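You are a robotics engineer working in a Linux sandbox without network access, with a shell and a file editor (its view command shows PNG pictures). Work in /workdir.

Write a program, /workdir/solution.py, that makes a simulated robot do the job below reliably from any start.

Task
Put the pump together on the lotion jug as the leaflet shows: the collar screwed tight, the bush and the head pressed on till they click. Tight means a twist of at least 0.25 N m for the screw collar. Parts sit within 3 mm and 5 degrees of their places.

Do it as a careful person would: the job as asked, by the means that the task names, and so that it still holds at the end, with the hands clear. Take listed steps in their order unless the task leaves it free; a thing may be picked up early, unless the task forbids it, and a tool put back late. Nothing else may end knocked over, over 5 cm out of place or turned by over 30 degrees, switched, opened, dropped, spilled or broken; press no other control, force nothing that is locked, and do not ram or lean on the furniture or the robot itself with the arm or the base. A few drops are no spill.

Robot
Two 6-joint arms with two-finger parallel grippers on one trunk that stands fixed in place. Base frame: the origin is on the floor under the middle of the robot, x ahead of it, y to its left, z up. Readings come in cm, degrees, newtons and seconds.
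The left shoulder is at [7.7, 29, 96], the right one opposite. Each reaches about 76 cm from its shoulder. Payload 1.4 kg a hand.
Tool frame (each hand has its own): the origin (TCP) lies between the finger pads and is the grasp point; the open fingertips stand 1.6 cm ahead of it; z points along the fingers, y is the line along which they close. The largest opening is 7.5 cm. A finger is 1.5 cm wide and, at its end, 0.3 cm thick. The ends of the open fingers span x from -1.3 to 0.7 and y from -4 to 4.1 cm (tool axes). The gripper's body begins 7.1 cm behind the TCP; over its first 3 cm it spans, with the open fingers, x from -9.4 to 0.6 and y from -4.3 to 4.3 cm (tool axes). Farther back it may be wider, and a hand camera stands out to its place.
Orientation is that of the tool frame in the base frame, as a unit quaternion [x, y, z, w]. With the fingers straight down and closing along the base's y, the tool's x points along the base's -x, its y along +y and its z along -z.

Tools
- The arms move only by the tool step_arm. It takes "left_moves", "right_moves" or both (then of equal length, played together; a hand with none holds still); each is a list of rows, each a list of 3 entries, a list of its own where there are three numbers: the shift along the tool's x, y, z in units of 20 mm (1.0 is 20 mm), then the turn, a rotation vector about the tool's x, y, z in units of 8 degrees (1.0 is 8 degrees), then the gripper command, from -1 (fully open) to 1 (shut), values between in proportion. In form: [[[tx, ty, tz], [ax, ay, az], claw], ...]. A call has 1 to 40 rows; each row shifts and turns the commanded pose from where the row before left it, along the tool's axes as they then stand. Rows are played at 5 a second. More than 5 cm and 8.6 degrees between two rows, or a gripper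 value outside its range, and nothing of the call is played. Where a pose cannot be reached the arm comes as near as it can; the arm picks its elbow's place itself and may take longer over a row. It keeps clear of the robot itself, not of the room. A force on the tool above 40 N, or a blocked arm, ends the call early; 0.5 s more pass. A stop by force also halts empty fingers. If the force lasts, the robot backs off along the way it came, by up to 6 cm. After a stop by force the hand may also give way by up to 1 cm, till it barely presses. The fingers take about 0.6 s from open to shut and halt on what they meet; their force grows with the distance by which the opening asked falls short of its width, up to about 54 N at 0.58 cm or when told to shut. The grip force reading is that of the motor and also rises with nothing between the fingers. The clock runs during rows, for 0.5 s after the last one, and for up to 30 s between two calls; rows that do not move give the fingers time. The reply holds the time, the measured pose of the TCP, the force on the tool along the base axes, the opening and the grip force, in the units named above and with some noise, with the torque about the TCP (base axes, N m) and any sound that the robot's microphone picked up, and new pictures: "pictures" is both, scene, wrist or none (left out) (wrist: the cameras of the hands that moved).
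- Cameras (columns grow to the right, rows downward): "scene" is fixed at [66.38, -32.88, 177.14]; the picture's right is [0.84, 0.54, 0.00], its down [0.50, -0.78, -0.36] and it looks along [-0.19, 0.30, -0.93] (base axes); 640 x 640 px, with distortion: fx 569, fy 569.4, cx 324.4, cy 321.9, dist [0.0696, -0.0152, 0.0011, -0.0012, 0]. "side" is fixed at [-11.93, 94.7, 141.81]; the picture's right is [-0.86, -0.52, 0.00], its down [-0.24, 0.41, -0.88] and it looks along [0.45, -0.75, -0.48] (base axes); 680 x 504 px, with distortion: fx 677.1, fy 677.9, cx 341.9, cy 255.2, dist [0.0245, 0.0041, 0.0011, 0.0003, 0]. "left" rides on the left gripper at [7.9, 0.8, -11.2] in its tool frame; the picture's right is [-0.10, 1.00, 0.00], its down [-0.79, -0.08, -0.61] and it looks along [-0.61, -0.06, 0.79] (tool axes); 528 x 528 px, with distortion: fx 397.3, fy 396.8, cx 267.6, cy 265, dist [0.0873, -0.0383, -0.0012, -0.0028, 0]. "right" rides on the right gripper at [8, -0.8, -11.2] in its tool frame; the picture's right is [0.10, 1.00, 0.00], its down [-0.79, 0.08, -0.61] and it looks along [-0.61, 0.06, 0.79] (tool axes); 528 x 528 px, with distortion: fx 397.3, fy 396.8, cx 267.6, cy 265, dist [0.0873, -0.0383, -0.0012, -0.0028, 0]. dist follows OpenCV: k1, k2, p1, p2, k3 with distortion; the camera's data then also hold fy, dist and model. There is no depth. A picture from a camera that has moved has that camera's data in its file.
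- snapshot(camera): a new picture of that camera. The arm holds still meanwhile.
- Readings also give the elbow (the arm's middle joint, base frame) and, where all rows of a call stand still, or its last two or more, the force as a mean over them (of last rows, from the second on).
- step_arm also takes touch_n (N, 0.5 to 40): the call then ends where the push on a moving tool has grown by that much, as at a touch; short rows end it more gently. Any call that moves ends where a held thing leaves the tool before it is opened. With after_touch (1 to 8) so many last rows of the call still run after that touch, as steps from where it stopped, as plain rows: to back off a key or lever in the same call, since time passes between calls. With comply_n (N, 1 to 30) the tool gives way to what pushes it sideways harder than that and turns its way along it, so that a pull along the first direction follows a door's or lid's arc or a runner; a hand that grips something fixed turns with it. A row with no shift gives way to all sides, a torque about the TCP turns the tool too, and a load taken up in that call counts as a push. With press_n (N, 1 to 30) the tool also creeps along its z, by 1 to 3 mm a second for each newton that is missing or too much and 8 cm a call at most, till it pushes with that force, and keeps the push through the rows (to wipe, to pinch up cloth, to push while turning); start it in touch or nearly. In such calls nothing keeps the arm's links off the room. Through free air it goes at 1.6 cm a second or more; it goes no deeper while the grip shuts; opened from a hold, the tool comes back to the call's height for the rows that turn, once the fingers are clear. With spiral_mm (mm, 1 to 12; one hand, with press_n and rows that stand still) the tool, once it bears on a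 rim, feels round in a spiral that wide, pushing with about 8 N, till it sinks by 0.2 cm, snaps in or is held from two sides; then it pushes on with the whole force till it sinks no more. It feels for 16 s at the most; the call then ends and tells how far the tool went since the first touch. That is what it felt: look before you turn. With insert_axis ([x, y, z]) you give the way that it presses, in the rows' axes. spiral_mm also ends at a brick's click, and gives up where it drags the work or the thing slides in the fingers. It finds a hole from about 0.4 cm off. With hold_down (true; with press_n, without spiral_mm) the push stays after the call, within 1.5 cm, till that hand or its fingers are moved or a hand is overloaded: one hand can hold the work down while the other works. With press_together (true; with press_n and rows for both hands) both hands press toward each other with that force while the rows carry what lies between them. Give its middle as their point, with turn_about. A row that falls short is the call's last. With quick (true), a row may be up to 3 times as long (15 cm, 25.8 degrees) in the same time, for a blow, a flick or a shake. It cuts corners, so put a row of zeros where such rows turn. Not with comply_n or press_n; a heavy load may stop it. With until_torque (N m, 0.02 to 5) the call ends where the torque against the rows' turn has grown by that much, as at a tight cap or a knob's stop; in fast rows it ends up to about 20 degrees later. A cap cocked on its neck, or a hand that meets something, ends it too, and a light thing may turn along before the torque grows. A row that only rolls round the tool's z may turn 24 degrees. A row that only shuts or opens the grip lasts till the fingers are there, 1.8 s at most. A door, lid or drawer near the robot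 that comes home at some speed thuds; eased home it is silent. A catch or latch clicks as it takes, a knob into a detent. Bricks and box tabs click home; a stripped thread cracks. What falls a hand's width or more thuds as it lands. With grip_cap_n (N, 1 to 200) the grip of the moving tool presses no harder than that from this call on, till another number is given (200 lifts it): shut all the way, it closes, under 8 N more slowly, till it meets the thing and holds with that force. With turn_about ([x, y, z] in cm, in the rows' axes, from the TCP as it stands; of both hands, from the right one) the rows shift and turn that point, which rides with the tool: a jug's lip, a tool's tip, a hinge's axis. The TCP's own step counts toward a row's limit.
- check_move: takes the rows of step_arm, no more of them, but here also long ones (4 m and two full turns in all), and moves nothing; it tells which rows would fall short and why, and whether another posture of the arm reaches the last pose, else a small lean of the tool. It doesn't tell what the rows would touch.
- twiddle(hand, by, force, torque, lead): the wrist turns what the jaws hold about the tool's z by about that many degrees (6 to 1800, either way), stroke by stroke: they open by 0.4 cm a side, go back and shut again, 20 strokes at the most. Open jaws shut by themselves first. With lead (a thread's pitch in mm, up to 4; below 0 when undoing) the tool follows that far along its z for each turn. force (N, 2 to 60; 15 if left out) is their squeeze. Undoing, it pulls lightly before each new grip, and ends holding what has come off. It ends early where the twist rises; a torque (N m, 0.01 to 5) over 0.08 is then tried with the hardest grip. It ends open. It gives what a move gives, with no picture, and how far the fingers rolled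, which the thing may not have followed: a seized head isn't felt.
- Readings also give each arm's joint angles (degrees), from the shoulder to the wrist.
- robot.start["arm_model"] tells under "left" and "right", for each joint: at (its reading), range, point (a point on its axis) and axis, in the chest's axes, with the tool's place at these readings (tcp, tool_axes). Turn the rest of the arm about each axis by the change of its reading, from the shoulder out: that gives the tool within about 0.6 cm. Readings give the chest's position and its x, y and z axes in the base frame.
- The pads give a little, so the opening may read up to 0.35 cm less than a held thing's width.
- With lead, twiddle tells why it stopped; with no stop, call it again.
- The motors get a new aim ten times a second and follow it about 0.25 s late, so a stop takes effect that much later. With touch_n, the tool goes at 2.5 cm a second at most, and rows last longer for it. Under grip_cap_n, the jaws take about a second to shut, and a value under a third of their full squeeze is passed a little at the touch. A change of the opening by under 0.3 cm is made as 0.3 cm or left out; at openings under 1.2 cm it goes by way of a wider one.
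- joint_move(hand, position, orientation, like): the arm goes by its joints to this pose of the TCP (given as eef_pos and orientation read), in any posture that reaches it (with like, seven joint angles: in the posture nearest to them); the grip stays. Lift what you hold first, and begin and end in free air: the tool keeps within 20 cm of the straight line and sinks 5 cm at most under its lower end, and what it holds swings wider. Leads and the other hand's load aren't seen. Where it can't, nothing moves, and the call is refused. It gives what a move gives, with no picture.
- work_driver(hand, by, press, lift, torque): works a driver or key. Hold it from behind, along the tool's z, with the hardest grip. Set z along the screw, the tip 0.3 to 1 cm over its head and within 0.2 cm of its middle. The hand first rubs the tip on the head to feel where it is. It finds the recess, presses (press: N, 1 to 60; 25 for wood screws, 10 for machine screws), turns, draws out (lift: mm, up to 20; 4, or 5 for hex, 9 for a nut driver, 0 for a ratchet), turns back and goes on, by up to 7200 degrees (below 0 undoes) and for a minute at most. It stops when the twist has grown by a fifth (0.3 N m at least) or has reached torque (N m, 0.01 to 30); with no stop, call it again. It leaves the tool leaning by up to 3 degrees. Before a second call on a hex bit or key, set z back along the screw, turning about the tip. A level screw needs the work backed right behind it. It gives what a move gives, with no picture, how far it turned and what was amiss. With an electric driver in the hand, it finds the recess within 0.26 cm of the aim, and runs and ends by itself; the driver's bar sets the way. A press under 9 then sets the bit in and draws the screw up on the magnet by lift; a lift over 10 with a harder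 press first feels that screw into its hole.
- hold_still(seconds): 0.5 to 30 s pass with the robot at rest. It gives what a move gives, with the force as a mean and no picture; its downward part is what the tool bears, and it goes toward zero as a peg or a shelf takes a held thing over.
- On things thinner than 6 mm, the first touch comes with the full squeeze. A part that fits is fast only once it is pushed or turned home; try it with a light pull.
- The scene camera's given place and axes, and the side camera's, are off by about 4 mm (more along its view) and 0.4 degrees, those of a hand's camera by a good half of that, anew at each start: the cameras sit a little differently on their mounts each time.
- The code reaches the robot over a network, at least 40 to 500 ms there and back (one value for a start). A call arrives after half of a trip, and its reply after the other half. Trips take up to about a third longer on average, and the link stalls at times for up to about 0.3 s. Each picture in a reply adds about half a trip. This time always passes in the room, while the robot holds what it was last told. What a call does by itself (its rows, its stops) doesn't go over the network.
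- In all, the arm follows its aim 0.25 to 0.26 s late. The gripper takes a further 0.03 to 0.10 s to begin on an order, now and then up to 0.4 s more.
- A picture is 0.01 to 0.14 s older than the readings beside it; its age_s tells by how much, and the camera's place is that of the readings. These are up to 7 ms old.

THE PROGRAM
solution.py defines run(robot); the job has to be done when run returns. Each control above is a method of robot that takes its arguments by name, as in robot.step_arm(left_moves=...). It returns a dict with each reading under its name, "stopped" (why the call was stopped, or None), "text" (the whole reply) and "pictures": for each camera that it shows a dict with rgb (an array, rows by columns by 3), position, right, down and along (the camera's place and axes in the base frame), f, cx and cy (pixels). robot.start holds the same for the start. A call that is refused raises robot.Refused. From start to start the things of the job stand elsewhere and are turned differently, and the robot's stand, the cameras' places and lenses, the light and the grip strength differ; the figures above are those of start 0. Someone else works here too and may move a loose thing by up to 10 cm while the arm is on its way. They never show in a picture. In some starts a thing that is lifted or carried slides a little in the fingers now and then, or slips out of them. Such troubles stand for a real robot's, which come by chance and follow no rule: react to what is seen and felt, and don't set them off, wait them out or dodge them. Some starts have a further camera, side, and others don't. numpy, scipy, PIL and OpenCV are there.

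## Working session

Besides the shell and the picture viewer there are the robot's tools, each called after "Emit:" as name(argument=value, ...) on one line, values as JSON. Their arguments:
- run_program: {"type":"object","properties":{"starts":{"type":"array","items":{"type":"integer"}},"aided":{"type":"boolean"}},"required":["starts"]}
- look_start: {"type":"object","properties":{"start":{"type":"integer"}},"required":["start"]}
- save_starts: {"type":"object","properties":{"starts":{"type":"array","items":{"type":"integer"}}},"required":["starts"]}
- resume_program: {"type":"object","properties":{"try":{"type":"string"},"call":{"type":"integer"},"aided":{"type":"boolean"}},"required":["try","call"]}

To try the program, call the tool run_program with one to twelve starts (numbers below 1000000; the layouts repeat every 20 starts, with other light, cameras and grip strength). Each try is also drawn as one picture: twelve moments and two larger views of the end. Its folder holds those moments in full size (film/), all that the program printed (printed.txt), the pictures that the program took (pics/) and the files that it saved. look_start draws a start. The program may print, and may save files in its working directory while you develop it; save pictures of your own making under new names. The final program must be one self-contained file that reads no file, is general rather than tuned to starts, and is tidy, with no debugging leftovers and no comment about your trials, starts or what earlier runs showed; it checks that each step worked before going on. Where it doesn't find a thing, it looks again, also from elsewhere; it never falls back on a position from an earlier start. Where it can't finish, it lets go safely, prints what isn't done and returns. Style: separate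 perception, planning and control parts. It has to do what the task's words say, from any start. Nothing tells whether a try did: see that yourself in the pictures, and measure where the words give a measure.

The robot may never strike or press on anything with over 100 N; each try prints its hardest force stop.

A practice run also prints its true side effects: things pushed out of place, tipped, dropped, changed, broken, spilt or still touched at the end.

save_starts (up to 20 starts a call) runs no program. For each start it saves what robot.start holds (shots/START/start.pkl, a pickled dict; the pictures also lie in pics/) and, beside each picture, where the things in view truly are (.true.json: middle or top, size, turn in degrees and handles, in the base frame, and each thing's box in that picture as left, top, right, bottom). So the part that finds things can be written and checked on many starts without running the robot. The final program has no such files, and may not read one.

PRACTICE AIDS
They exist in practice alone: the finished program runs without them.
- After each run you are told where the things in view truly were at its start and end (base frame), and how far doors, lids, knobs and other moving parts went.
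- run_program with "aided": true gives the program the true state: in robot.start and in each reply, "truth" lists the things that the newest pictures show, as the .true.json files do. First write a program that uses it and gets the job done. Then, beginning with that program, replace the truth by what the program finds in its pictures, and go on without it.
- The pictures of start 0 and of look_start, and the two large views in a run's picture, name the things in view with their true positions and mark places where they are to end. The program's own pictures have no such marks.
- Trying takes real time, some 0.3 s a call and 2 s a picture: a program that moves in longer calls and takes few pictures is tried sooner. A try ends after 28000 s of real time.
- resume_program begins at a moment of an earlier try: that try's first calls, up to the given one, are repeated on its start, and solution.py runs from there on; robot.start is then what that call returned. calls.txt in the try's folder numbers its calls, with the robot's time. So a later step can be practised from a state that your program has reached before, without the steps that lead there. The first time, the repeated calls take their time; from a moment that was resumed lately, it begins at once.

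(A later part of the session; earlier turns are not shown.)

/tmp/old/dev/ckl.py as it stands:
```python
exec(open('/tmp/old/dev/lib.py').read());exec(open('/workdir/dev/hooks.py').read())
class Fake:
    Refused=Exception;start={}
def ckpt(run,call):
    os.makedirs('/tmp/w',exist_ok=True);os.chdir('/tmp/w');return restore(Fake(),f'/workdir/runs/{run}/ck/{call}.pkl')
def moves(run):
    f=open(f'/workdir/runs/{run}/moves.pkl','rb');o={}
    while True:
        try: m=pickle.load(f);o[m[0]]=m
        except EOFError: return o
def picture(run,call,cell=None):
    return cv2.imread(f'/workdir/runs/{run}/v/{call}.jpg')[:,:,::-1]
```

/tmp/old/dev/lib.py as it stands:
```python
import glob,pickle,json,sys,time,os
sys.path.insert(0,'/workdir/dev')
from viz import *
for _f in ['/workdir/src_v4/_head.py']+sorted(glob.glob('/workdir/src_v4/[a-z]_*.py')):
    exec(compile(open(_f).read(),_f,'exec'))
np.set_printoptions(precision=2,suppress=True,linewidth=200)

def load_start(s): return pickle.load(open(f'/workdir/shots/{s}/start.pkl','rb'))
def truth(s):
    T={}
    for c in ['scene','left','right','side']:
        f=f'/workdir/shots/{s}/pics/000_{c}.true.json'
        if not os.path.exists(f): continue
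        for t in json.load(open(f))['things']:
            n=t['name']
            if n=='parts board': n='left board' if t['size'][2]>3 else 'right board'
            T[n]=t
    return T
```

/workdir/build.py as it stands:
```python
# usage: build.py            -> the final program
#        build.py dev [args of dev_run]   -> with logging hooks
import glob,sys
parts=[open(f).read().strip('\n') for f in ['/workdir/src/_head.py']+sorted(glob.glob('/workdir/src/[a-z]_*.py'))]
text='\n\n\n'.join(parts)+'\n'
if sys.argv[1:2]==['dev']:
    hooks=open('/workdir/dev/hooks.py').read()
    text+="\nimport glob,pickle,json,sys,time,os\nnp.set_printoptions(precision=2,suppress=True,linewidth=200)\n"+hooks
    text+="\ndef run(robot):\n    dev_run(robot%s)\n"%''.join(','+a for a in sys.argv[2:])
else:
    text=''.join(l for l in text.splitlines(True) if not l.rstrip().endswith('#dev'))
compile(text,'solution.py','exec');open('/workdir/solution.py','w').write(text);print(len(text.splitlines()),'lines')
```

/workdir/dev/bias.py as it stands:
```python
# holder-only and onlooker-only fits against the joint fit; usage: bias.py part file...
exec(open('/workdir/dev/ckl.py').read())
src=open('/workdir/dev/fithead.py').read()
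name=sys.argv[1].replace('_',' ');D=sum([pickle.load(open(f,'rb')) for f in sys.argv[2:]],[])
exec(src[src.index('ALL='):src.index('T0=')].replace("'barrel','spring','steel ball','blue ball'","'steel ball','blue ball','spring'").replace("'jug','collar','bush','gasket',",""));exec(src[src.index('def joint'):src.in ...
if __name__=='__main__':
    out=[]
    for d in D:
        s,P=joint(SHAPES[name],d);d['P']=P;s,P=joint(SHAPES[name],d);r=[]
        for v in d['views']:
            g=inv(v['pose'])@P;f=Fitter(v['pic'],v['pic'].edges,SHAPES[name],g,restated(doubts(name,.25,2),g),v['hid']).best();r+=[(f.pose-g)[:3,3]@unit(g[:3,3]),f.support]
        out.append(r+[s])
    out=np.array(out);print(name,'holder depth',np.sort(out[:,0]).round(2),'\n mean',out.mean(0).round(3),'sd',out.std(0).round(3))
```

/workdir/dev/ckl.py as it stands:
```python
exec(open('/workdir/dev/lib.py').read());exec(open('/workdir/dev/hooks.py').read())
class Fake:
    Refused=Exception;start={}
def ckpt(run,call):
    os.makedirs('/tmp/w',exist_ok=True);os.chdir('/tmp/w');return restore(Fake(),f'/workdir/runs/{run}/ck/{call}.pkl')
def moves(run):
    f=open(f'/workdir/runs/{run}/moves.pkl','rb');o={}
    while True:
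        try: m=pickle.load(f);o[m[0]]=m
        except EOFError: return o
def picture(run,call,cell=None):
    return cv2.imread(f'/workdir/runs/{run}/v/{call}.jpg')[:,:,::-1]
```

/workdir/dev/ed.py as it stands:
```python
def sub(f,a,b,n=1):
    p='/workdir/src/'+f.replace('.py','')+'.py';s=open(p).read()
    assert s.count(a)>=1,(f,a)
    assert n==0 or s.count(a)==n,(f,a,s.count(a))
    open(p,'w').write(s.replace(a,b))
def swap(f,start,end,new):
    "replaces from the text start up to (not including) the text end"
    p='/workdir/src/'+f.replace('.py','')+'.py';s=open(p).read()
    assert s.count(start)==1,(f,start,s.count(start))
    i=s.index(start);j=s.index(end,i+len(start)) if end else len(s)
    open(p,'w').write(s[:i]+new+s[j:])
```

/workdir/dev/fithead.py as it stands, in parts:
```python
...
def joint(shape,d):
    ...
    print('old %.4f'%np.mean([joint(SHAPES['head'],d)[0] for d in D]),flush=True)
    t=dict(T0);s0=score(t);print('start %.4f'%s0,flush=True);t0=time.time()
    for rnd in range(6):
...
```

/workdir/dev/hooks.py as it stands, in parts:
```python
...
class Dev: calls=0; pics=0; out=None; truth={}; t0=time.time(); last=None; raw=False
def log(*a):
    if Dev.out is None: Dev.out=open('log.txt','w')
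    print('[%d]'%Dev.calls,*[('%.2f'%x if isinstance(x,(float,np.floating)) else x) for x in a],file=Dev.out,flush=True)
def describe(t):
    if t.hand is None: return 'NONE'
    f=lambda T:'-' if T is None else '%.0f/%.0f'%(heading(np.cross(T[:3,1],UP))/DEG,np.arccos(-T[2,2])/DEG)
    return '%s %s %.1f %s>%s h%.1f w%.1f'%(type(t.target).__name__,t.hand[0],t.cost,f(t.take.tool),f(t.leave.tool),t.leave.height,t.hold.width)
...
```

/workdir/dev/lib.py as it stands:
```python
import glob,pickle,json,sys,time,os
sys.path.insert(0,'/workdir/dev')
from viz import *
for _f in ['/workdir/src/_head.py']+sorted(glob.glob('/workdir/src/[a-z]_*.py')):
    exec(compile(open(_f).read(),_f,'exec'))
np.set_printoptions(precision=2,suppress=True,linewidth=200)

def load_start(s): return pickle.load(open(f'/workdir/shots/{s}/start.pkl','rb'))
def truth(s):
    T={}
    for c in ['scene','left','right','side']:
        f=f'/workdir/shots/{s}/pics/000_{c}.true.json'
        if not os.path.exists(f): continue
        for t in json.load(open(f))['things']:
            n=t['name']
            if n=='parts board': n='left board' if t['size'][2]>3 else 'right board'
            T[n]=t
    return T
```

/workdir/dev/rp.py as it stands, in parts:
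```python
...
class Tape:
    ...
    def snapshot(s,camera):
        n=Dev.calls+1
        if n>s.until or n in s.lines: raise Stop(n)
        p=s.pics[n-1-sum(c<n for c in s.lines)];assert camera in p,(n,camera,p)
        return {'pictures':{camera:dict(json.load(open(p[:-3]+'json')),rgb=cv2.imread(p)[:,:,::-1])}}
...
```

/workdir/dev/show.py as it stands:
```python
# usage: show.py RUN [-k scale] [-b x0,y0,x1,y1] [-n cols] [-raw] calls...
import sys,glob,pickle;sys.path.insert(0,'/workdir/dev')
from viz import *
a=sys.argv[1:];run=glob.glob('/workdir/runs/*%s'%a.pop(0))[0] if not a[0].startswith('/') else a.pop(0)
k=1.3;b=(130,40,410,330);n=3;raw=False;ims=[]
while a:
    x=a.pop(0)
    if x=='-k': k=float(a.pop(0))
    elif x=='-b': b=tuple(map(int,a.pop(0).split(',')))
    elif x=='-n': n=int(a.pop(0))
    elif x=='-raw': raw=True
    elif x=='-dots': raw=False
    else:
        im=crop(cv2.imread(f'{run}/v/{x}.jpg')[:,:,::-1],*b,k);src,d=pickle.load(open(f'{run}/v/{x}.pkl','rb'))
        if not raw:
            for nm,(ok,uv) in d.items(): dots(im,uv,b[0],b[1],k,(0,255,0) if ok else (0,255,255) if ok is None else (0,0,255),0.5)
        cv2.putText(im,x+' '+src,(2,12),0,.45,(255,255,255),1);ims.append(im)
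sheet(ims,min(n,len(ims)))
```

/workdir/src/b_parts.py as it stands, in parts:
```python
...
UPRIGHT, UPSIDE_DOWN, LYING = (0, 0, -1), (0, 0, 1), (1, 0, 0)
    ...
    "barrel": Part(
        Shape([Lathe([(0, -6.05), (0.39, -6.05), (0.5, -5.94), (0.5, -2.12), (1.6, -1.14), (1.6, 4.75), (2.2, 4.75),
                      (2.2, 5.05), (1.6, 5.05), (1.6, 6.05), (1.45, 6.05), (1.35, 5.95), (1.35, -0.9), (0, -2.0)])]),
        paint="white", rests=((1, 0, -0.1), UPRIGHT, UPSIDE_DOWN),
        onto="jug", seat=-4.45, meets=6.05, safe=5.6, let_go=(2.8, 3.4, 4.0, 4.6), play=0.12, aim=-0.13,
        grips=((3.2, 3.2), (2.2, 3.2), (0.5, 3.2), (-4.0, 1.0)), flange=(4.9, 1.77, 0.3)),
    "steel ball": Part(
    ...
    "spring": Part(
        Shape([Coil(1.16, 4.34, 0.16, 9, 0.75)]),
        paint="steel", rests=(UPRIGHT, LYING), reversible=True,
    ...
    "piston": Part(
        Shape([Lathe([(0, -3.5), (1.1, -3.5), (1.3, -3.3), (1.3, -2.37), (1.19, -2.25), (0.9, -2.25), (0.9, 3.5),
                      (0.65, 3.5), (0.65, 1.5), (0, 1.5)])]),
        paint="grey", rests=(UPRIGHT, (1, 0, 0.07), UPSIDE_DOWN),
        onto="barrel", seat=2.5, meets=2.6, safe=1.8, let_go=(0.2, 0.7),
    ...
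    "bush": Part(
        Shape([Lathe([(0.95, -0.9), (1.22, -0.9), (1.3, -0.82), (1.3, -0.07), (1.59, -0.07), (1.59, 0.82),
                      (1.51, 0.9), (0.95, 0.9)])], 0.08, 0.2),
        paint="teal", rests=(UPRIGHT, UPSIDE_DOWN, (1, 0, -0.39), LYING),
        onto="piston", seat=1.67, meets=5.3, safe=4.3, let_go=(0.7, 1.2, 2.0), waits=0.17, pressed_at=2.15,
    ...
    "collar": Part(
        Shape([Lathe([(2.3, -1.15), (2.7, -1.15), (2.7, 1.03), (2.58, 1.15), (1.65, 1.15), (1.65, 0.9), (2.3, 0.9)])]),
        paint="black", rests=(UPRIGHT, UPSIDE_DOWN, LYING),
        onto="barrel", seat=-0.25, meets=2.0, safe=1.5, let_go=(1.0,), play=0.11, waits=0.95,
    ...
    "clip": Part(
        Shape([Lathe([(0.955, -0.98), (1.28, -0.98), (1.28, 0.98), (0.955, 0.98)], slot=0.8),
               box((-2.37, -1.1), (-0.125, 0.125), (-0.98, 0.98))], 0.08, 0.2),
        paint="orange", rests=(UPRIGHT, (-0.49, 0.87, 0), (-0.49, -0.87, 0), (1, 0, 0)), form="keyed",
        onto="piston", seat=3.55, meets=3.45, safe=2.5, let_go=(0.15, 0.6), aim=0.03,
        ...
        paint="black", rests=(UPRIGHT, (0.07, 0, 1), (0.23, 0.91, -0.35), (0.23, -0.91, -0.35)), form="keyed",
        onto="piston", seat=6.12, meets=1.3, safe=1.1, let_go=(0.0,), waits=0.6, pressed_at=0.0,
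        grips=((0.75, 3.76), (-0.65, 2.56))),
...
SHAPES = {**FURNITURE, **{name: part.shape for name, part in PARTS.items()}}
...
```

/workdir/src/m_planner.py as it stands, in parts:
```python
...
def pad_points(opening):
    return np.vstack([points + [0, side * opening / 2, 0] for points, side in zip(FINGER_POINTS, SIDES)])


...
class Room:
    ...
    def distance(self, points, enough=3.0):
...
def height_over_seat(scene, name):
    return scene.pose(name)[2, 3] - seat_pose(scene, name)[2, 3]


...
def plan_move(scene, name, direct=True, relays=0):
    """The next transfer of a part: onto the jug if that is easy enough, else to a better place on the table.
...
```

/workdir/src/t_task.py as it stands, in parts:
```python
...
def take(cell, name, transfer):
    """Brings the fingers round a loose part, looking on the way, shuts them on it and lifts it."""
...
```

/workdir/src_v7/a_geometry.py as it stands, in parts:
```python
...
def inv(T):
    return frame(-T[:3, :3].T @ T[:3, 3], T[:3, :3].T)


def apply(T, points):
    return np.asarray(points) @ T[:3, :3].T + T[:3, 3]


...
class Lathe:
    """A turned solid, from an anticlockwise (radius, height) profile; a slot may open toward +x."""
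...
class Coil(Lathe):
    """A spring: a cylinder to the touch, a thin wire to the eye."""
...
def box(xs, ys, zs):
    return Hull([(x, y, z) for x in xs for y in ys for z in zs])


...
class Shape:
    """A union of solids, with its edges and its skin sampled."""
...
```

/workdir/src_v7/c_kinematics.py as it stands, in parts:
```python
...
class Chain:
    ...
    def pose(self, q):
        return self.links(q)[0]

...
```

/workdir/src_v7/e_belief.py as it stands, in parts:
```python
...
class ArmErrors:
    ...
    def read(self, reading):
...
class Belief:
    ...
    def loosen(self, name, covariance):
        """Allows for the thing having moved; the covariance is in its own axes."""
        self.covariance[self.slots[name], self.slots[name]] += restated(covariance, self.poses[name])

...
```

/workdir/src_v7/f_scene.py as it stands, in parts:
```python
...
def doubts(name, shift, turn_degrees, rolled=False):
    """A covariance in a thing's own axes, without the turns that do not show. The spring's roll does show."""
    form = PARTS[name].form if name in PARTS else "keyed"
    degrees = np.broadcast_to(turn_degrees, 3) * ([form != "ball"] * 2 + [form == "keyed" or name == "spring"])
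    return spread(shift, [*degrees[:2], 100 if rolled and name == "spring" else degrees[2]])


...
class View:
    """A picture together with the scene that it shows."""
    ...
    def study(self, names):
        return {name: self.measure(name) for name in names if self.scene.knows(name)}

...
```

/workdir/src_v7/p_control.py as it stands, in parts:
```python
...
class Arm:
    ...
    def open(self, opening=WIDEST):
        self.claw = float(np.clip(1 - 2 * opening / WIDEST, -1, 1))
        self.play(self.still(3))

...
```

```bash
cd /workdir; cat > dev/fitpart.py <<'E'
# refits a part's shape on two-camera pairs (dev/pairs.py); usage: fitpart.py part
exec(open('/workdir/dev/bias.py').read().replace("if __name__=='__main__':","if 0:").replace("sys.argv[2:]","['/tmp/%s.pkl'%sys.argv[1]]"))
from multiprocessing import Pool
M={'clip':(dict(ri=.955,ro=1.28,h=.98,slot=.8,L=2.37,t=.125,ht=.98),lambda ri,ro,h,slot,L,t,ht:Shape([Lathe([(ri,-h),(ro,-h),(ro,h),(ri,h)],slot=slot),box((-L,-1.1),(-t,t),(-ht,ht))],.08,.2)),
 'bush':(dict(ri=.95,rn=1.3,cn=.08,zs=-.07,rw=1.59,cw=.08,h=.9),lambda ri,rn,cn,zs,rw,cw,h:Shape([Lathe([(ri,-h),(rn-cn,-h),(rn,-h+cn),(rn,zs),(rw,zs),(rw,h-cw),(rw-cw,h),(ri,h)])],.08,.2)),
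 'collar':(dict(ri=2.3,ro=2.7,h=1.15,c=.12,rh=1.65,t=.25),lambda ri,ro,h,c,rh,t:Shape([Lathe([(ri,-h),(ro,-h),(ro,h-c),(ro-c,h),(rh,h),(rh,h-t),(ri,h-t)])])),
 'piston':(dict(h=3.5,rw=1.3,cb=.2,zt=-2.25,ct=.115,rs=.9,rh=.65),lambda h,rw,cb,zt,ct,rs,rh:Shape([Lathe([(0,-h),(rw-cb,-h),(rw,-h+cb),(rw,zt-ct),(rw-ct,zt),(rs,zt),(rs,h),(rh,h),(rh,1.5),(0,1.5)])])),
 'barrel':(dict(h=6.05,rt=.5,c=.11,za=-2.12,zb=-1.14,r=1.6,z0=4.75,z1=5.05,rf=2.2,ri=1.35,ci=.1),lambda h,rt,c,za,zb,r,z0,z1,rf,ri,ci:Shape([Lathe([(0,-h),(rt-c,-h),(rt,-h+c),(rt,za),(r,zb),(r,z0),(rf,z0),(rf,z1),(r,z1),(r,h),(ri+ci,h),(ri,h-ci),(ri,-.9),(0,-2)])])),
 'gasket':(dict(ri=1.69,ro=2.2,h=.15),lambda ri,ro,h:Shape([Lathe([(ri,-h),(ro,-h),(ro,h),(ri,h)])],.08,.2)),
}
t,make=M[name]
def score(t):
    s=make(**t);return np.mean([joint(s,d)[0] for d in D])
if __name__=='__main__':
    for _ in range(2):
        for d in D: d['P']=joint(SHAPES[name],d)[1]
    s0=score(t);print(name,'start %.4f'%s0,flush=True);t0=time.time()
    for rnd in range(3):
        with Pool(2) as pool:
            for k in t:
                h=.02;m,p=pool.map(score,[dict(t,**{k:t[k]+e*h}) for e in (-1,1)])
                c=2*s0-m-p;e=np.clip((p-m)/(2*c),-1.5,1.5) if c>3e-4 else np.sign(p-m)*(abs(p-m)>1e-3)
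                t[k]+=e*h;s0=score(t)
        s=make(**t)
        for d in D: d['P']=joint(s,d)[1]
        if rnd: print('%.4f'%s0,{k:round(float(v),3) for k,v in t.items()},'%.0fs'%(time.time()-t0),flush=True)
E
export OMP_NUM_THREADS=1; (for p in bush collar; do python dev/pairs.py $p /tmp/$p.pkl 039 042 044; done) & (for p in piston gasket; do python dev/pairs.py $p /tmp/$p.pkl 039 042 044; done); wait; for p in clip barrel bush collar piston gasket; do timeout 200 python dev/fitpart.py $p; done
```

```text
gasket: the gasket is not in the fingers as it was
clip start 0.5739
0.6377 {'ri': 0.96, 'ro': 1.276, 'h': 0.958, 'slot': 0.814, 'L': 2.356, 't': 0.135, 'ht': 0.948} 24s
0.6427 {'ri': 0.965, 'ro': 1.276, 'h': 0.959, 'slot': 0.814, 'L': 2.359, 't': 0.137, 'ht': 0.918} 36s
barrel start 0.5719
0.6074 {'h': 6.056, 'rt': 0.529, 'c': 0.103, 'za': -2.09, 'zb': -1.152, 'r': 1.595, 'z0': 4.787, 'z1': 5.034, 'rf': 2.228, 'ri': 1.339, 'ci': 0.104} 65s
0.6097 {'h': 6.061, 'rt': 0.546, 'c': 0.116, 'za': -2.089, 'zb': -1.146, 'r': 1.594, 'z0': 4.783, 'z1': 5.036, 'rf': 2.228, 'ri': 1.337, 'ci': 0.105} 100s
bush start 0.6351
0.6664 {'ri': 0.947, 'rn': 1.287, 'cn': 0.076, 'zs': -0.079, 'rw': 1.587, 'cw': 0.1, 'h': 0.905} 24s
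0.6670 {'ri': 0.948, 'rn': 1.288, 'cn': 0.075, 'zs': -0.078, 'rw': 1.587, 'cw': 0.101, 'h': 0.905} 37s
collar start 0.5528
0.5880 {'ri': 2.3, 'ro': 2.701, 'h': 1.13, 'c': 0.125, 'rh': 1.664, 't': 0.27} 30s
0.5886 {'ri': 2.3, 'ro': 2.702, 'h': 1.13, 'c': 0.126, 'rh': 1.665, 't': 0.29} 45s
piston start 0.6101
0.6356 {'h': 3.509, 'rw': 1.292, 'cb': 0.185, 'zt': -2.267, 'ct': 0.109, 'rs': 0.89, 'rh': 0.62} 27s
0.6376 {'h': 3.507, 'rw': 1.291, 'cb': 0.177, 'zt': -2.271, 'ct': 0.109, 'rs': 0.889, 'rh': 0.62} 39s
gasket start 0.6450
0.7103 {'ri': 1.696, 'ro': 2.201, 'h': 0.13} 12s
0.7193 {'ri': 1.69, 'ro': 2.206, 'h': 0.127} 17s
```

```bash
cd /workdir; python - <<'E'
exec(open('/workdir/dev/ed.py').read())
swap('b_parts','        Shape([Lathe([(0, -6.05)','        paint="white", rests','''        Shape([Lathe([(0, -6.06), (0.43, -6.06), (0.545, -5.945), (0.545, -2.09), (1.595, -1.145), (1.595, 4.785),
                      (2.225, 4.785), (2.225, 5.035), (1.595, 5.035), (1.595, 6.06), (1.44, 6.06), (1.337, 5.955),
                      (1.337, -0.9), (0, -2.0)])]),
''')
sub('b_parts','(-4.0, 1.0))','(-4.0, 1.08))')
swap('b_parts','        Shape([Lathe([(0, -3.5)','        paint="grey"','''        Shape([Lathe([(0, -3.505), (1.11, -3.505), (1.29, -3.325), (1.29, -2.38), (1.18, -2.27), (0.89, -2.27),
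                      (0.89, 3.505), (0.62, 3.505), (0.62, 1.5), (0, 1.5)])]),
''')
swap('b_parts','        Shape([Lathe([(0.95, -0.9)','        paint="teal"','''        Shape([Lathe([(0.948, -0.905), (1.213, -0.905), (1.288, -0.83), (1.288, -0.078), (1.587, -0.078),
                      (1.587, 0.805), (1.487, 0.905), (0.948, 0.905)])], 0.08, 0.2),
''')
swap('b_parts','        Shape([Lathe([(2.3, -1.15)','        paint="black", rests=(UPRIGHT, UPSIDE','''        Shape([Lathe([(2.3, -1.13), (2.7, -1.13), (2.7, 1.005), (2.575, 1.13), (1.665, 1.13), (1.665, 0.86),
                      (2.3, 0.86)])]),
''')
swap('b_parts','        Shape([Lathe([(0.955, -0.98)','        paint="orange"','''        Shape([Lathe([(0.965, -0.96), (1.276, -0.96), (1.276, 0.96), (0.965, 0.96)], slot=0.814),
               box((-2.36, -1.1), (-0.137, 0.137), (-0.92, 0.92))], 0.08, 0.2),
''')
E
export OMP_NUM_THREADS=1; (for p in clip barrel piston bush collar; do python dev/bias.py $p /tmp/$p.pkl | tail -1; done) & python dev/depth.py spring 042 044 | cut -c1-140; wait; sed -n '/^class Coil/,/^class Hull/p' src/a_geometry.py | head -50
```

```text
 mean [0.01 0.79 0.11 0.72 0.64] sd [0.05 0.05 0.08 0.07 0.05]
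 mean [0.05 0.82 0.02 0.77 0.61] sd [0.15 0.06 0.16 0.1  0.1 ]
 mean [-0.    0.8   0.13  0.72  0.64] sd [0.04 0.03 0.12 0.05 0.04]
 mean [0.02 0.81 0.18 0.7  0.67] sd [0.11 0.07 0.1  0.07 0.07]
 mean [-0.01  0.73  0.05  0.63  0.59] sd [0.02 0.07 0.07 0.06 0.04]
042_start300 l holder sup 0.52 onlooker 0.45 -> 0.45/320 depth +0.02 at [ 0.56 -0.    1.95] cam in part [-0.17 -0.85  0.5 ]
042_start301 l holder sup 0.53 onlooker 0.50 -> 0.49/320 depth +0.08 at [1.45 0.01 2.02] cam in part [-0.75  0.63  0.21]
042_start305 l holder sup 0.68 onlooker 0.45 -> 0.45/320 depth +0.02 at [1.22 0.03 1.37] cam in part [ 0.7   0.7  -0.13]
042_start306 l holder sup 0.50 onlooker 0.33 -> 0.33/320 depth +0.09 at [0.3  0.02 1.76] cam in part [ 0.68 -0.42  0.6 ]
042_start307 l holder sup 0.58 onlooker 0.28 -> 0.28/320 depth +0.00 at [ 0.2  -0.01  2.65] cam in part [-0.08  0.78  0.62]
042_start308 l holder sup 0.56 onlooker 0.49 -> 0.48/320 depth +0.04 at [ 0.41 -0.01  1.34] cam in part [0.92 0.21 0.34]
042_start311 l holder sup 0.67 onlooker 0.49 -> 0.49/320 depth +0.02 at [0.95 0.   1.63] cam in part [0.01 1.   0.04]
042_start313 l holder sup 0.55 onlooker 0.46 -> 0.46/320 depth +0.01 at [0.25 0.05 1.55] cam in part [0.71 0.27 0.65]
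042_start316 l holder sup 0.58 onlooker 0.41 -> 0.53/320 depth +0.42 at [0.72 0.   1.67] cam in part [ 0.63 -0.43  0.64]
042_start318 r holder sup 0.64 onlooker 0.62 -> 0.62/320 depth +0.00 at [ 1.11 -0.01  1.68] cam in part [-0.03  0.98  0.21]
042_start321 l holder sup 0.58 onlooker 0.39 -> 0.42/320 depth +0.01 at [0.81 0.01 1.57] cam in part [-0.95  0.25  0.2 ]
042_start322 l holder sup 0.51 onlooker 0.52 -> 0.52/320 depth +0.01 at [0.74 0.06 1.75] cam in part [-0.7   0.31  0.65]
044_start323 l holder sup 0.52 onlooker 0.56 -> 0.57/320 depth +0.04 at [0.3  0.02 1.48] cam in part [-0.63 -0.63  0.46]
044_start324 l holder sup 0.64 onlooker 0.36 -> 0.37/320 depth +0.00 at [ 0.35 -0.05  1.96] cam in part [ 0.18 -0.85  0.49]
044_start325 l holder sup 0.61 onlooker 0.51 -> 0.52/320 depth +0.02 at [1.14 0.03 1.85] cam in part [-0.28 -0.95  0.12]
044_start326 l holder sup 0.56 onlooker 0.38 -> 0.38/320 depth -0.00 at [ 0.9  -0.02  1.71] cam in part [ 0.51 -0.56  0.65]
044_start327 l holder sup 0.56 onlooker 0.55 -> 0.55/320 depth -0.01 at [ 0.65 -0.02  1.86] cam in part [-0.82 -0.27  0.5 ]
044_start328 l holder sup 0.49 onlooker 0.53 -> 0.50/320 depth +0.06 at [ 0.69 -0.02  1.56] cam in part [0.94 0.03 0.33]
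044_start329 l holder sup 0.58 onlooker 0.41 -> 0.42/320 depth -0.04 at [ 0.44 -0.01  1.43] cam in part [-0.12 -0.87  0.47]
044_start330 l holder sup 0.59 onlooker 0.34 -> 0.46/303 depth +0.23 at [0.72 0.08 1.11] cam in part [-0.54  0.67  0.51]
044_start331 l holder sup 0.64 onlooker 0.27 -> 0.34/320 depth +0.49 at [ 1.16 -0.08  1.46] cam in part [0.43 0.89 0.15]
044_start332 l holder sup 0.57 onlooker 0.53 -> 0.56/300 depth -0.02 at [ 0.54 -0.01  1.28] cam in part [-0.91  0.25  0.32]
044_start333 l holder sup 0.61 onlooker 0.31 -> 0.37/320 depth +0.26 at [0.64 0.07 1.55] cam in part [0.52 0.52 0.67]
044_start334 l holder sup 0.57 onlooker 0.38 -> 0.41/245 depth +0.18 at [ 0.34 -0.05  1.67] cam in part [-0.74 -0.24  0.63]
class Coil(Lathe):
    """A spring: a cylinder to the touch, a thin wire to the eye."""

    def __init__(self, radius, length, wire, coils, end_coils):
        r, z = radius + wire / 2, (length + wire) / 2
        super().__init__([(0, -z), (r, -z), (r, z), (0, z)])
        t = np.linspace(0, coils, 640)
        height = np.interp(t, [0, end_coils, coils - end_coils, coils], np.array([-1, -0.975, 0.975, 1]) * length / 2)
        self.wire = np.column_stack([radius * np.cos(2 * np.pi * t), radius * np.sin(2 * np.pi * t), height])

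    def edges(self, spacing):
        outward = unit(self.wire * [1, 1, 0])
        return np.stack([self.wire, unit(np.gradient(self.wire, axis=0)), outward, -outward], 1)


class Hull:
```

```bash
cd /workdir; export OMP_NUM_THREADS=1; python dev/pairs.py spring /tmp/spring.pkl 039 042 044; python - <<'E'
s=open('/workdir/dev/fitpart.py').read()
s=s.replace("}\nt,make"," 'spring':(dict(r=1.16,L=4.34,n=9.,e=.75,f=.975,g=0.),lambda r,L,n,e,f,g:Shape([coil(r,L,n,e,f,g)])),\n}\n"+'''def coil(r,L,n,e,f,g):
    c=Coil(r,L,.16,n,e);t=np.linspace(0,n,640);z=np.interp(t,[0,e,n-e,n],np.array([-1,-f,f,1])*L/2);a=2*np.pi*(t-(n-9)/2)
    c.wire=np.c_[r*np.cos(a),r*np.sin(a),z+g*np.sin(2*np.pi*t/n)];return c
if name=='spring':
    for d in D:
        for v in d['views']: v['pic'].edges=v['pic'].wires
'''+"t,make").replace("h=.02;","h={'n':.04,'e':.06,'f':.012}.get(k,.02);")
open('/workdir/dev/fitpart.py','w').write(s)
E
timeout 400 python dev/fitpart.py spring
```

```text
spring start 0.3815
0.3907 {'r': 1.182, 'L': 4.329, 'n': 8.942, 'e': 0.748, 'f': 0.971, 'g': -0.006} 21s
0.3923 {'r': 1.183, 'L': 4.316, 'n': 8.93, 'e': 0.752, 'f': 0.969, 'g': -0.009} 30s
```

```bash
cd /workdir; python - <<'E'
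exec(open('/workdir/dev/ed.py').read())
sub('b_parts','Coil(1.16, 4.34, 0.16, 9, 0.75)','Coil(1.18, 4.32, 0.16, 8.93, 0.75)')
E
for s in 329 334; do grep -v "  look" runs/044_start$s/log.txt | sed -n '/CHECKPOINT gasket/,/CHECKPOINT barrel/p' | grep -v CHECKPOINT | cut -c1-130; echo; done
```

```text
[42] barrel OnTable l 5.7 7/16>0/16 h0.0 w3.2
[51] grasp error [-0.01  0.06  0.16 -0.08  0.03  0.1 ]
[52] opening 3.12 3.20
[54] barrel OnTable l 4.8 ->0/16 h0.0 w3.2
[62] barrel OnJug l 3.0 3/4>-50/80 h3.4 w3.2
[69] grasp error [ 0.02 -0.04  0.08 -0.05 -0.29 -0.11]
[70] opening 3.52 3.20
[70] SETBACK barrel the fingers did not shut on the barrel
[74] barrel OnJug l 3.9 3/4>-20/80 h3.4 w3.2
[80] grasp error [-0.02 -0.03 -0.1   0.12 -0.02  0.32]
[81] opening 3.08 3.20
[83] barrel OnJug l 2.5 ->-20/82 h4.0 w3.2
[91] miss [-0.08  0.07  0.  ] turn 0.17 height -0.00
[92] down 0 [ 0.12 -0.12  0.  ] 4.99 probe 4.90 lean 0.00
[94] down at 4.28 for 4.00
[98]   on jug barrel True ['0.74/165 0.88/163 0.17/217 0.87/163 0.16/219 0.06/217 0.05/219 0.10/225 0.10/224 0.09/230', '0.79/263 
[98] rests barrel height 0.06 miss [-0.01  0.01  0.  ] turn 0.32

[52] barrel OnTable l 5.5 39/20>-12/26 h0.0 w3.2
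[61] grasp error [-0.06  0.02  0.12  0.23  0.09 -0.45]
[62] opening 3.14 3.20
[64] barrel OnTable l 5.0 ->-12/26 h0.0 w3.2
[72] barrel OnJug l 3.4 -13/4>-80/80 h3.4 w3.2
[80] grasp error [ 0.08 -0.06  0.05  0.01  0.14 -0.02]
[81] opening 3.50 3.20
[81] SETBACK barrel the fingers did not shut on the barrel
[85] barrel OnJug l 4.3 -13/4>-80/80 h3.4 w3.2
[93] grasp error [-0.18  0.14 -0.    0.14  0.25 -0.21]
[94] opening 3.51 3.20
[94] SETBACK barrel the fingers did not shut on the barrel
[98] barrel OnJug l 5.2 -13/4>-80/80 h3.4 w3.2
[105] grasp error [-0.04  0.16 -0.02 -0.    0.17  0.01]
[106] opening 3.57 3.20
[106] SETBACK barrel the fingers did not shut on the barrel
[110] barrel OnJug l 6.1 -14/4>-80/80 h3.4 w3.2
[117] grasp error [0.1  0.11 0.16 0.18 0.14 0.4 ]
[118] opening 3.10 3.20
[120] barrel OnJug l 2.9 ->-80/82 h4.0 w3.2
[128] miss [-0.04  0.19  0.  ] turn 0.16 height 0.00
[132] miss [-0.    0.19  0.  ] turn 0.55 height -0.15
[136] miss [-0.06  0.04  0.  ] turn 0.26 height -0.08
[137] down 0 [ 0.15 -0.17  0.  ] 4.88 probe 4.90 lean 0.00
[139] down at 3.87 for 4.00
[143]   on jug barrel True ['0.90/110 0.89/113 0.11/206 0.92/138 0.30/202 0.12/217 0.14/215 0.18/215 0.18/223', '0.72/280 0.72/281
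[143] rests barrel height -0.03 miss [-0.11  0.19  0.  ] turn 2.19
```

```bash
cd /workdir; sed -n '/^\[72\] barrel/,/^\[81\] SET/p' runs/044_start334/log.txt | grep look | cut -c1-200; ls runs/044_start334/v | grep jpg | sort -n | awk -F. '$1>72 && $1<121' | tr '\n' ' '; cat > /tmp/t6.py <<'E'
exec(open('/workdir/dev/ckl.py').read())
for run,c in (('044_start334',72),('044_start334',110),('044_start329',62)):
    s=ckpt(run,c).scene;s.mishaps.clear();t=plan_move(s,'barrel');h=inv(t.hold.tool)
    print(describe(t),'barrel origin in tool',h[:3,3],'axis',h[:3,2],'barrel',s.pose('barrel')[:3,3],s.pose('barrel')[:3,2],'take',t.take.cost,t.take.opening)
    for w in (3.2,3.5,3.8): print(w,SHAPES['barrel'].distance(apply(t.hold.tool,pad_points(w))).min().round(2),end='; ')
    print()
E
OMP_NUM_THREADS=1 python /tmp/t6.py; python dev/show.py 044_start334 -n 3 -k 1.2 -b 90,20,450,360 80 117 120
```

```text
[75]   look left holder 0.56/1/187, left board 0.61/6/240, jug? 0.03/0/25, barrel 0.88/14/320, steel ball 0.23/1/53, steel ball 0.63/2/54
[77]   look left holder? 0.43/4/129, left board 0.80/19/167, barrel 0.74/40/320, barrel 0.87/2/320, steel ball 0.38/3/63, steel ball 0.74/2/61
[79]   look left holder? 0.42/3/94, left board 0.79/16/161, barrel 0.81/1/320, steel ball? 0.89/0/26, steel ball? 0.88/0/26
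75.jpg 77.jpg 79.jpg 88.jpg 90.jpg 92.jpg 100.jpg 102.jpg 104.jpg 112.jpg 114.jpg 116.jpg 120.jpg OnJug l 3.4 -13/4>-80/80 h3.4 w3.2 barrel origin in tool [2.32 0.   1.53] axis [-0.98  0.   -0.17] barrel [37.02 11.42 75.8 ] [ 0.97 -0.23  0.1 ] take 0.013076090787467059 4.7
3.2 0.01; 3.5 0.14; 3.8 0.15; 
OnJug l 3.4 -14/4>-80/80 h3.4 w3.2 barrel origin in tool [2.32 0.   1.53] axis [-0.98  0.   -0.17] barrel [37.26 11.61 75.77] [ 0.97 -0.23  0.1 ] take 0.012171870043858097 4.7
3.2 0.01; 3.5 0.14; 3.8 0.15; 
OnJug l 3.0 3/4>-50/80 h3.4 w3.2 barrel origin in tool [2.32 0.   1.53] axis [-0.98  0.   -0.17] barrel [38.06 12.1  75.67] [0.99 0.06 0.1 ] take 0.037365887052263194 4.7
3.2 0.01; 3.5 0.14; 3.8 0.15; [ WARN:0@0.008] global loadsave.cpp:275 findDecoder imread_('/workdir/runs/044_start334/v/80.jpg'): can't open/read file: check file path/integrity
Traceback (most recent call last):
  File "/workdir/dev/show.py", line 14, in <module>
    im=crop(cv2.imread(f'{run}/v/{x}.jpg')[:,:,::-1],*b,k);src,d=pickle.load(open(f'{run}/v/{x}.pkl','rb'))
            ~~~~~~~~~~~~~~~~~~~~~~~~~~~~~~^^^^^^^^^^
TypeError: 'NoneType' object is not subscriptable
```

View /workdir/pics/v.png

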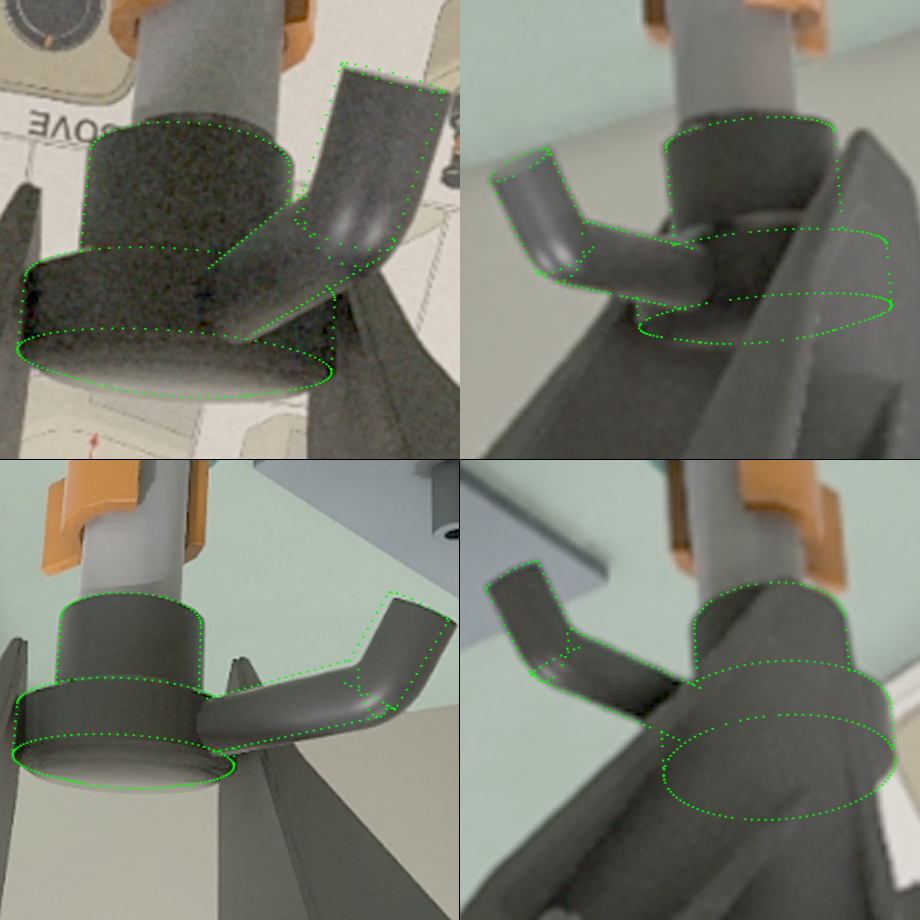

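```bash
cd /workdir; cat > dev/bar2.py <<'E'
exec(open('/workdir/dev/ckl.py').read())
import re
for p in sorted(sum([glob.glob('/workdir/runs/%s_*'%a) for a in sys.argv[1:]],[])):
    run=os.path.basename(p);L=open(p+'/log.txt').read()
    for m in re.finditer(r'barrel OnJug (\w) \S+ ->(\S+) h(\S+) \S+\n\S+ CHECKPOINT before put_on barrel (\d+) real(.*?)CHECKPOINT',L,re.S):
        s=ckpt(run,m[4]).scene;h=s.belief.poses['barrel'];g=apply(inv(h),[0,0,1.0])[2]
        d=re.findall(r'down \d \[\s*(\S+)\s+(\S+)\s+\S+\s*\] (\S+)',m[5]);at=re.findall(r'down at (\S+)',m[5]);sb=re.findall(r'SETBACK barrel (.*)',m[5])
        print(run[:3],run[-3:],m[1],m[2],'h',m[3],'grip %.1f'%g,'|',' '.join('%.1f(%.1f,%.1f)'%(float(c),float(a),float(b)) for a,b,c in d),'| at',at,sb[0][-25:] if sb else '')
E
OMP_NUM_THREADS=1 python dev/bar2.py 039 042 044
```

```text
039 282 l -90/80 h 4.0 grip 2.2 | 4.7(0.2,-0.2) | at ['3.92'] 
039 283 l -60/80 h 4.0 grip 2.0 | 5.7(-0.2,0.1) 5.2(0.1,-0.1) | at ['4.17'] 
039 284 l 80/69 h 3.4 grip 3.1 | 4.8(0.2,-0.1) | at ['3.72'] 
039 289 l -51/80 h 4.0 grip 1.8 | 4.7(0.2,-0.2) | at ['3.77'] 
039 290 l -100/91 h 4.0 grip 2.1 | 5.8(-0.0,0.1) 5.2(0.1,-0.1) | at ['4.05'] 
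039 291 l 79/71 h 3.4 grip 3.2 | 5.7(0.1,-0.1) 5.4(0.1,0.0) | at ['3.82'] 
039 292 l -50/80 h 4.6 grip 1.4 | 5.8(-0.2,0.1) 5.4(0.1,-0.1) | at ['5.04'] 
039 294 l -79/79 h 4.0 grip 1.8 | 4.9(0.2,0.1) | at ['4.11'] 
039 295 l -49/80 h 4.0 grip 2.0 | 5.7(-0.0,0.3) 5.7(0.1,0.1) 4.9(0.1,-0.2) | at ['4.12'] 
039 297 l 79/70 h 3.4 grip 3.0 | 5.8(0.2,0.1) 5.8(0.2,0.1) 4.9(0.1,0.1) | at ['3.26'] 
039 299 l -50/82 h 4.0 grip 2.2 | 4.8(0.1,-0.1) | at ['3.90'] 
042 300 l -60/80 h 4.0 grip 1.9 | 4.8(0.1,-0.1) | at ['4.10'] 
042 301 l -40/80 h 4.0 grip 2.0 | 4.7(0.1,-0.2) | at ['4.14'] 
042 305 l -70/80 h 4.0 grip 2.1 | 5.0(0.1,-0.1) | at ['4.09'] 
042 306 l -70/81 h 4.0 grip 1.9 | 5.0(0.0,-0.0) | at ['4.05'] 
042 307 l 70/69 h 3.4 grip 3.2 | 5.2(0.1,-0.0) | at ['3.50'] 
042 308 l -40/81 h 4.0 grip 2.1 | 5.8(-0.4,0.1) 5.5(0.0,0.1) | at ['5.70'] something on its way down
042 311 l 79/71 h 3.4 grip 3.1 | 4.8(0.1,-0.2) | at ['3.70'] 
042 313 l -69/81 h 4.6 grip 1.5 | 5.4(-0.2,0.0) | at ['5.53'] 
042 316 l -80/85 h 4.0 grip 2.0 | 4.9(0.1,-0.1) | at ['4.25'] 
042 318 l -40/83 h 4.0 grip 2.2 | 4.8(0.2,-0.0) | at ['4.23'] 
042 321 l -40/80 h 4.0 grip 1.9 | 5.8(-0.3,-0.0) 5.8(-0.0,0.0) 5.5(-0.2,0.1) | at ['5.96'] something on its way down
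042 321 l 2/94 h 4.0 grip 1.6 | 5.8(0.2,0.3) 5.9(0.0,0.1) 5.8(-0.2,0.1) 5.8(-0.1,0.0) 5.7(0.0,0.2) 5.7(-0.3,-0.1) 5.8(-0.1,0.2) | at ['5.92'] something on its way down
042 321 l -29/80 h 3.4 grip 2.3 | 5.4(0.1,0.1) | at ['5.70'] 
042 322 l -90/81 h 4.0 grip 2.1 | 5.0(0.1,-0.1) | at ['4.04'] 
044 323 l -61/80 h 4.0 grip 1.9 | 6.1(-0.3,0.0) 5.0(0.2,-0.1) | at ['4.07'] 
044 324 l 80/69 h 3.4 grip 3.1 | 5.8(0.1,0.1) 5.1(0.2,-0.0) | at ['3.52'] 
044 325 l 80/69 h 3.4 grip 3.1 | 5.7(0.0,0.2) 5.0(0.3,0.0) | at ['3.51'] 
044 326 l -70/80 h 4.6 grip 1.6 | 5.8(-0.2,0.2) 5.5(0.1,0.0) | at ['5.55'] 
044 327 l 70/70 h 3.4 grip 3.1 | 4.8(0.1,0.0) | at ['3.43'] 
044 328 l -41/81 h 4.0 grip 2.1 | 5.1(0.1,-0.1) | at ['4.53'] 
044 329 l -20/82 h 4.0 grip 2.0 | 5.0(0.1,-0.1) | at ['4.28'] 
044 330 l -100/90 h 4.0 grip 2.0 | 5.0(-0.0,-0.3) | at ['4.13'] 
044 331 l 80/70 h 3.4 grip 3.3 | 5.7(0.1,0.1) 5.0(0.1,-0.0) | at ['3.52'] 
044 332 l -49/82 h 4.0 grip 2.0 | 4.9(0.2,-0.1) | at ['4.08'] 
044 333 l -70/81 h 4.6 grip 1.5 |  | at [] he jug cannot be made out
044 334 l -80/82 h 4.0 grip 1.9 | 4.9(0.1,-0.2) | at ['3.87'] 
```

```bash
cd /workdir; python - <<'E'
exec(open('/workdir/dev/ed.py').read())
sub('b_parts','(2.2, 3.2), (0.5','(2.0, 3.2), (0.5')
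E
export OMP_NUM_THREADS=1; python dev/depth.py head 034_start268 034_start279 039_start291 039_start299 042_start308 044_start328 044_start331 | cut -c1-110 &
cat > /tmp/t7.py <<'E'
# the head's height over its seat after the click, as the new shape measures it
exec(open('/workdir/dev/rp.py').read())
out=[]
for p in sorted(glob.glob('/workdir/runs/044_*')):
    run=os.path.basename(p);L=open(p+'/log.txt').read();c=int(re.findall(r'CHECKPOINT head (\d+)',L)[-1])
    s=ckpt(run,c).scene;tp=Tape(run,9999);s.belief.loosen('head',doubts('head',.2,2));s.belief.loosen('clip',doubts('clip',.2,2))
    for n in (c-1,c):
        Dev.calls=n-1;q=tp.pics[n-1-sum(k<n for k in tp.lines)];cam='left' if 'left' in q else 'right'
        v=View(s,cam,tp.snapshot(cam)['pictures'][cam]);v.study(['head','clip'])
    out.append((height_over_seat(s,'head'),height_over_seat(s,'clip'),v.supports.get('head',0)))
print(np.array(out).T.round(2))
E
python /tmp/t7.py; wait
```

```text
[[-0.05 -0.04 -0.04 -0.08 -0.02 -0.07 -0.06 -0.11 -0.11 -0.04 -0.04 -0.1 ]
 [ 0.03  0.01  0.05  0.05  0.1   0.01  0.03 -0.   -0.02  0.08  0.06 -0.01]
 [ 0.74  0.63  0.75  0.78  0.82  0.79  0.75  0.78  0.77  0.77  0.8   0.76]]
034_start268 r holder sup 0.69 onlooker 0.80 -> 0.80/164 depth +0.01 at [0.31 0.   0.53] cam in part [0.63 0.7
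034_start279 r holder sup 0.57 onlooker 0.64 -> 0.64/166 depth -0.00 at [-0.07 -0.01  0.37] cam in part [0.92 
039_start291 r holder sup 0.59 onlooker 0.65 -> 0.66/189 depth +0.01 at [ 0.18 -0.01  0.47] cam in part [0.92 
039_start299 r holder sup 0.52 onlooker 0.73 -> 0.73/158 depth -0.01 at [0.17 0.   0.47] cam in part [0.92 0.2
042_start308 r holder sup 0.76 onlooker 0.82 -> 0.83/167 depth +0.01 at [ 0.12 -0.    0.57] cam in part [0.65 
044_start328 r holder sup 0.76 onlooker 0.78 -> 0.78/158 depth +0.01 at [0.2  0.   0.45] cam in part [0.64 0.7
044_start331 r holder sup 0.58 onlooker 0.70 -> 0.70/187 depth +0.01 at [0.33 0.01 0.59] cam in part [0.9  0.3
```

```bash
cd /workdir; python - <<'E'
exec(open('/workdir/dev/ed.py').read())
sub('b_parts','seat=6.12, meets=1.3, safe=1.1,','seat=6.07, meets=1.35, safe=1.15,')
E
export OMP_NUM_THREADS=1; (timeout 500 python dev/gaps.py 7 16 barrel bush collar piston | cut -c1-220) & (timeout 500 python dev/gaps.py 8 14 head clip spring | cut -c1-220); wait; python build.py dev
```

```text
barrel 034_start268 at [82. 29.] down [ 1.  -0.  -0.1] jug [52. -3.]: NONE take 0.0 2s
barrel costs [ 3.3  3.4  3.5  3.6  4.   4.3  4.4  5.5  6.1  6.1  6.3  7.6  7.8  7.9 10.2  inf]
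bush costs [0.6 0.6 0.8 0.9 1.  1.  1.2 1.3 1.4 1.5 1.7 2.5 3.4 4.2 4.3 4.6]
collar costs [0.5 0.6 0.6 0.7 0.7 0.7 0.7 0.7 0.7 0.8 0.9 1.1 1.7 3.4 3.6 5.3]
piston costs [0.1 0.1 0.1 0.3 0.3 0.4 0.4 0.8 1.9 2.4 2.7 3.6 4.  4.1 4.3 4.3]
head 039_start299 at [ 54. -49.] down [ 0.2  0.9 -0.3] jug [ 52. -13.]: OnTable r 11.9 -50/34>70/34 h0.0 w3.8 take 1.0 3s
head costs [ 0.4  0.4  0.5  0.7  1.   2.2  3.   3.3  8.6  8.6  8.7  9.7  9.8 11.9]
clip 034_start271 at [ 75. -36.] down [-0.5  0.9  0. ] jug [53. -3.]: NONE take 0.0 3s
clip 034_start275 at [ 57. -41.] down [-0.5  0.9  0. ] jug [47. -8.]: OnTable r 15.9 1/52>19/52 h0.3 w2.6 take 2.1 2s
clip 039_start284 at [ 44. -26.] down [-0.5 -0.9  0. ] jug [48.  2.]: OnTable r 11.1 -22/16>-79/16 h0.0 w2.6 take 1.0 2s
clip costs [ 0.8  0.8  1.   1.   1.   1.5  1.5  3.6  4.   6.2  7.1 11.1 15.9  inf]
spring costs [0.7 0.8 0.9 1.5 2.4 2.6 3.2 3.3 4.3 4.3 4.5 5.7 7.1 7.8]
2960 lines
```

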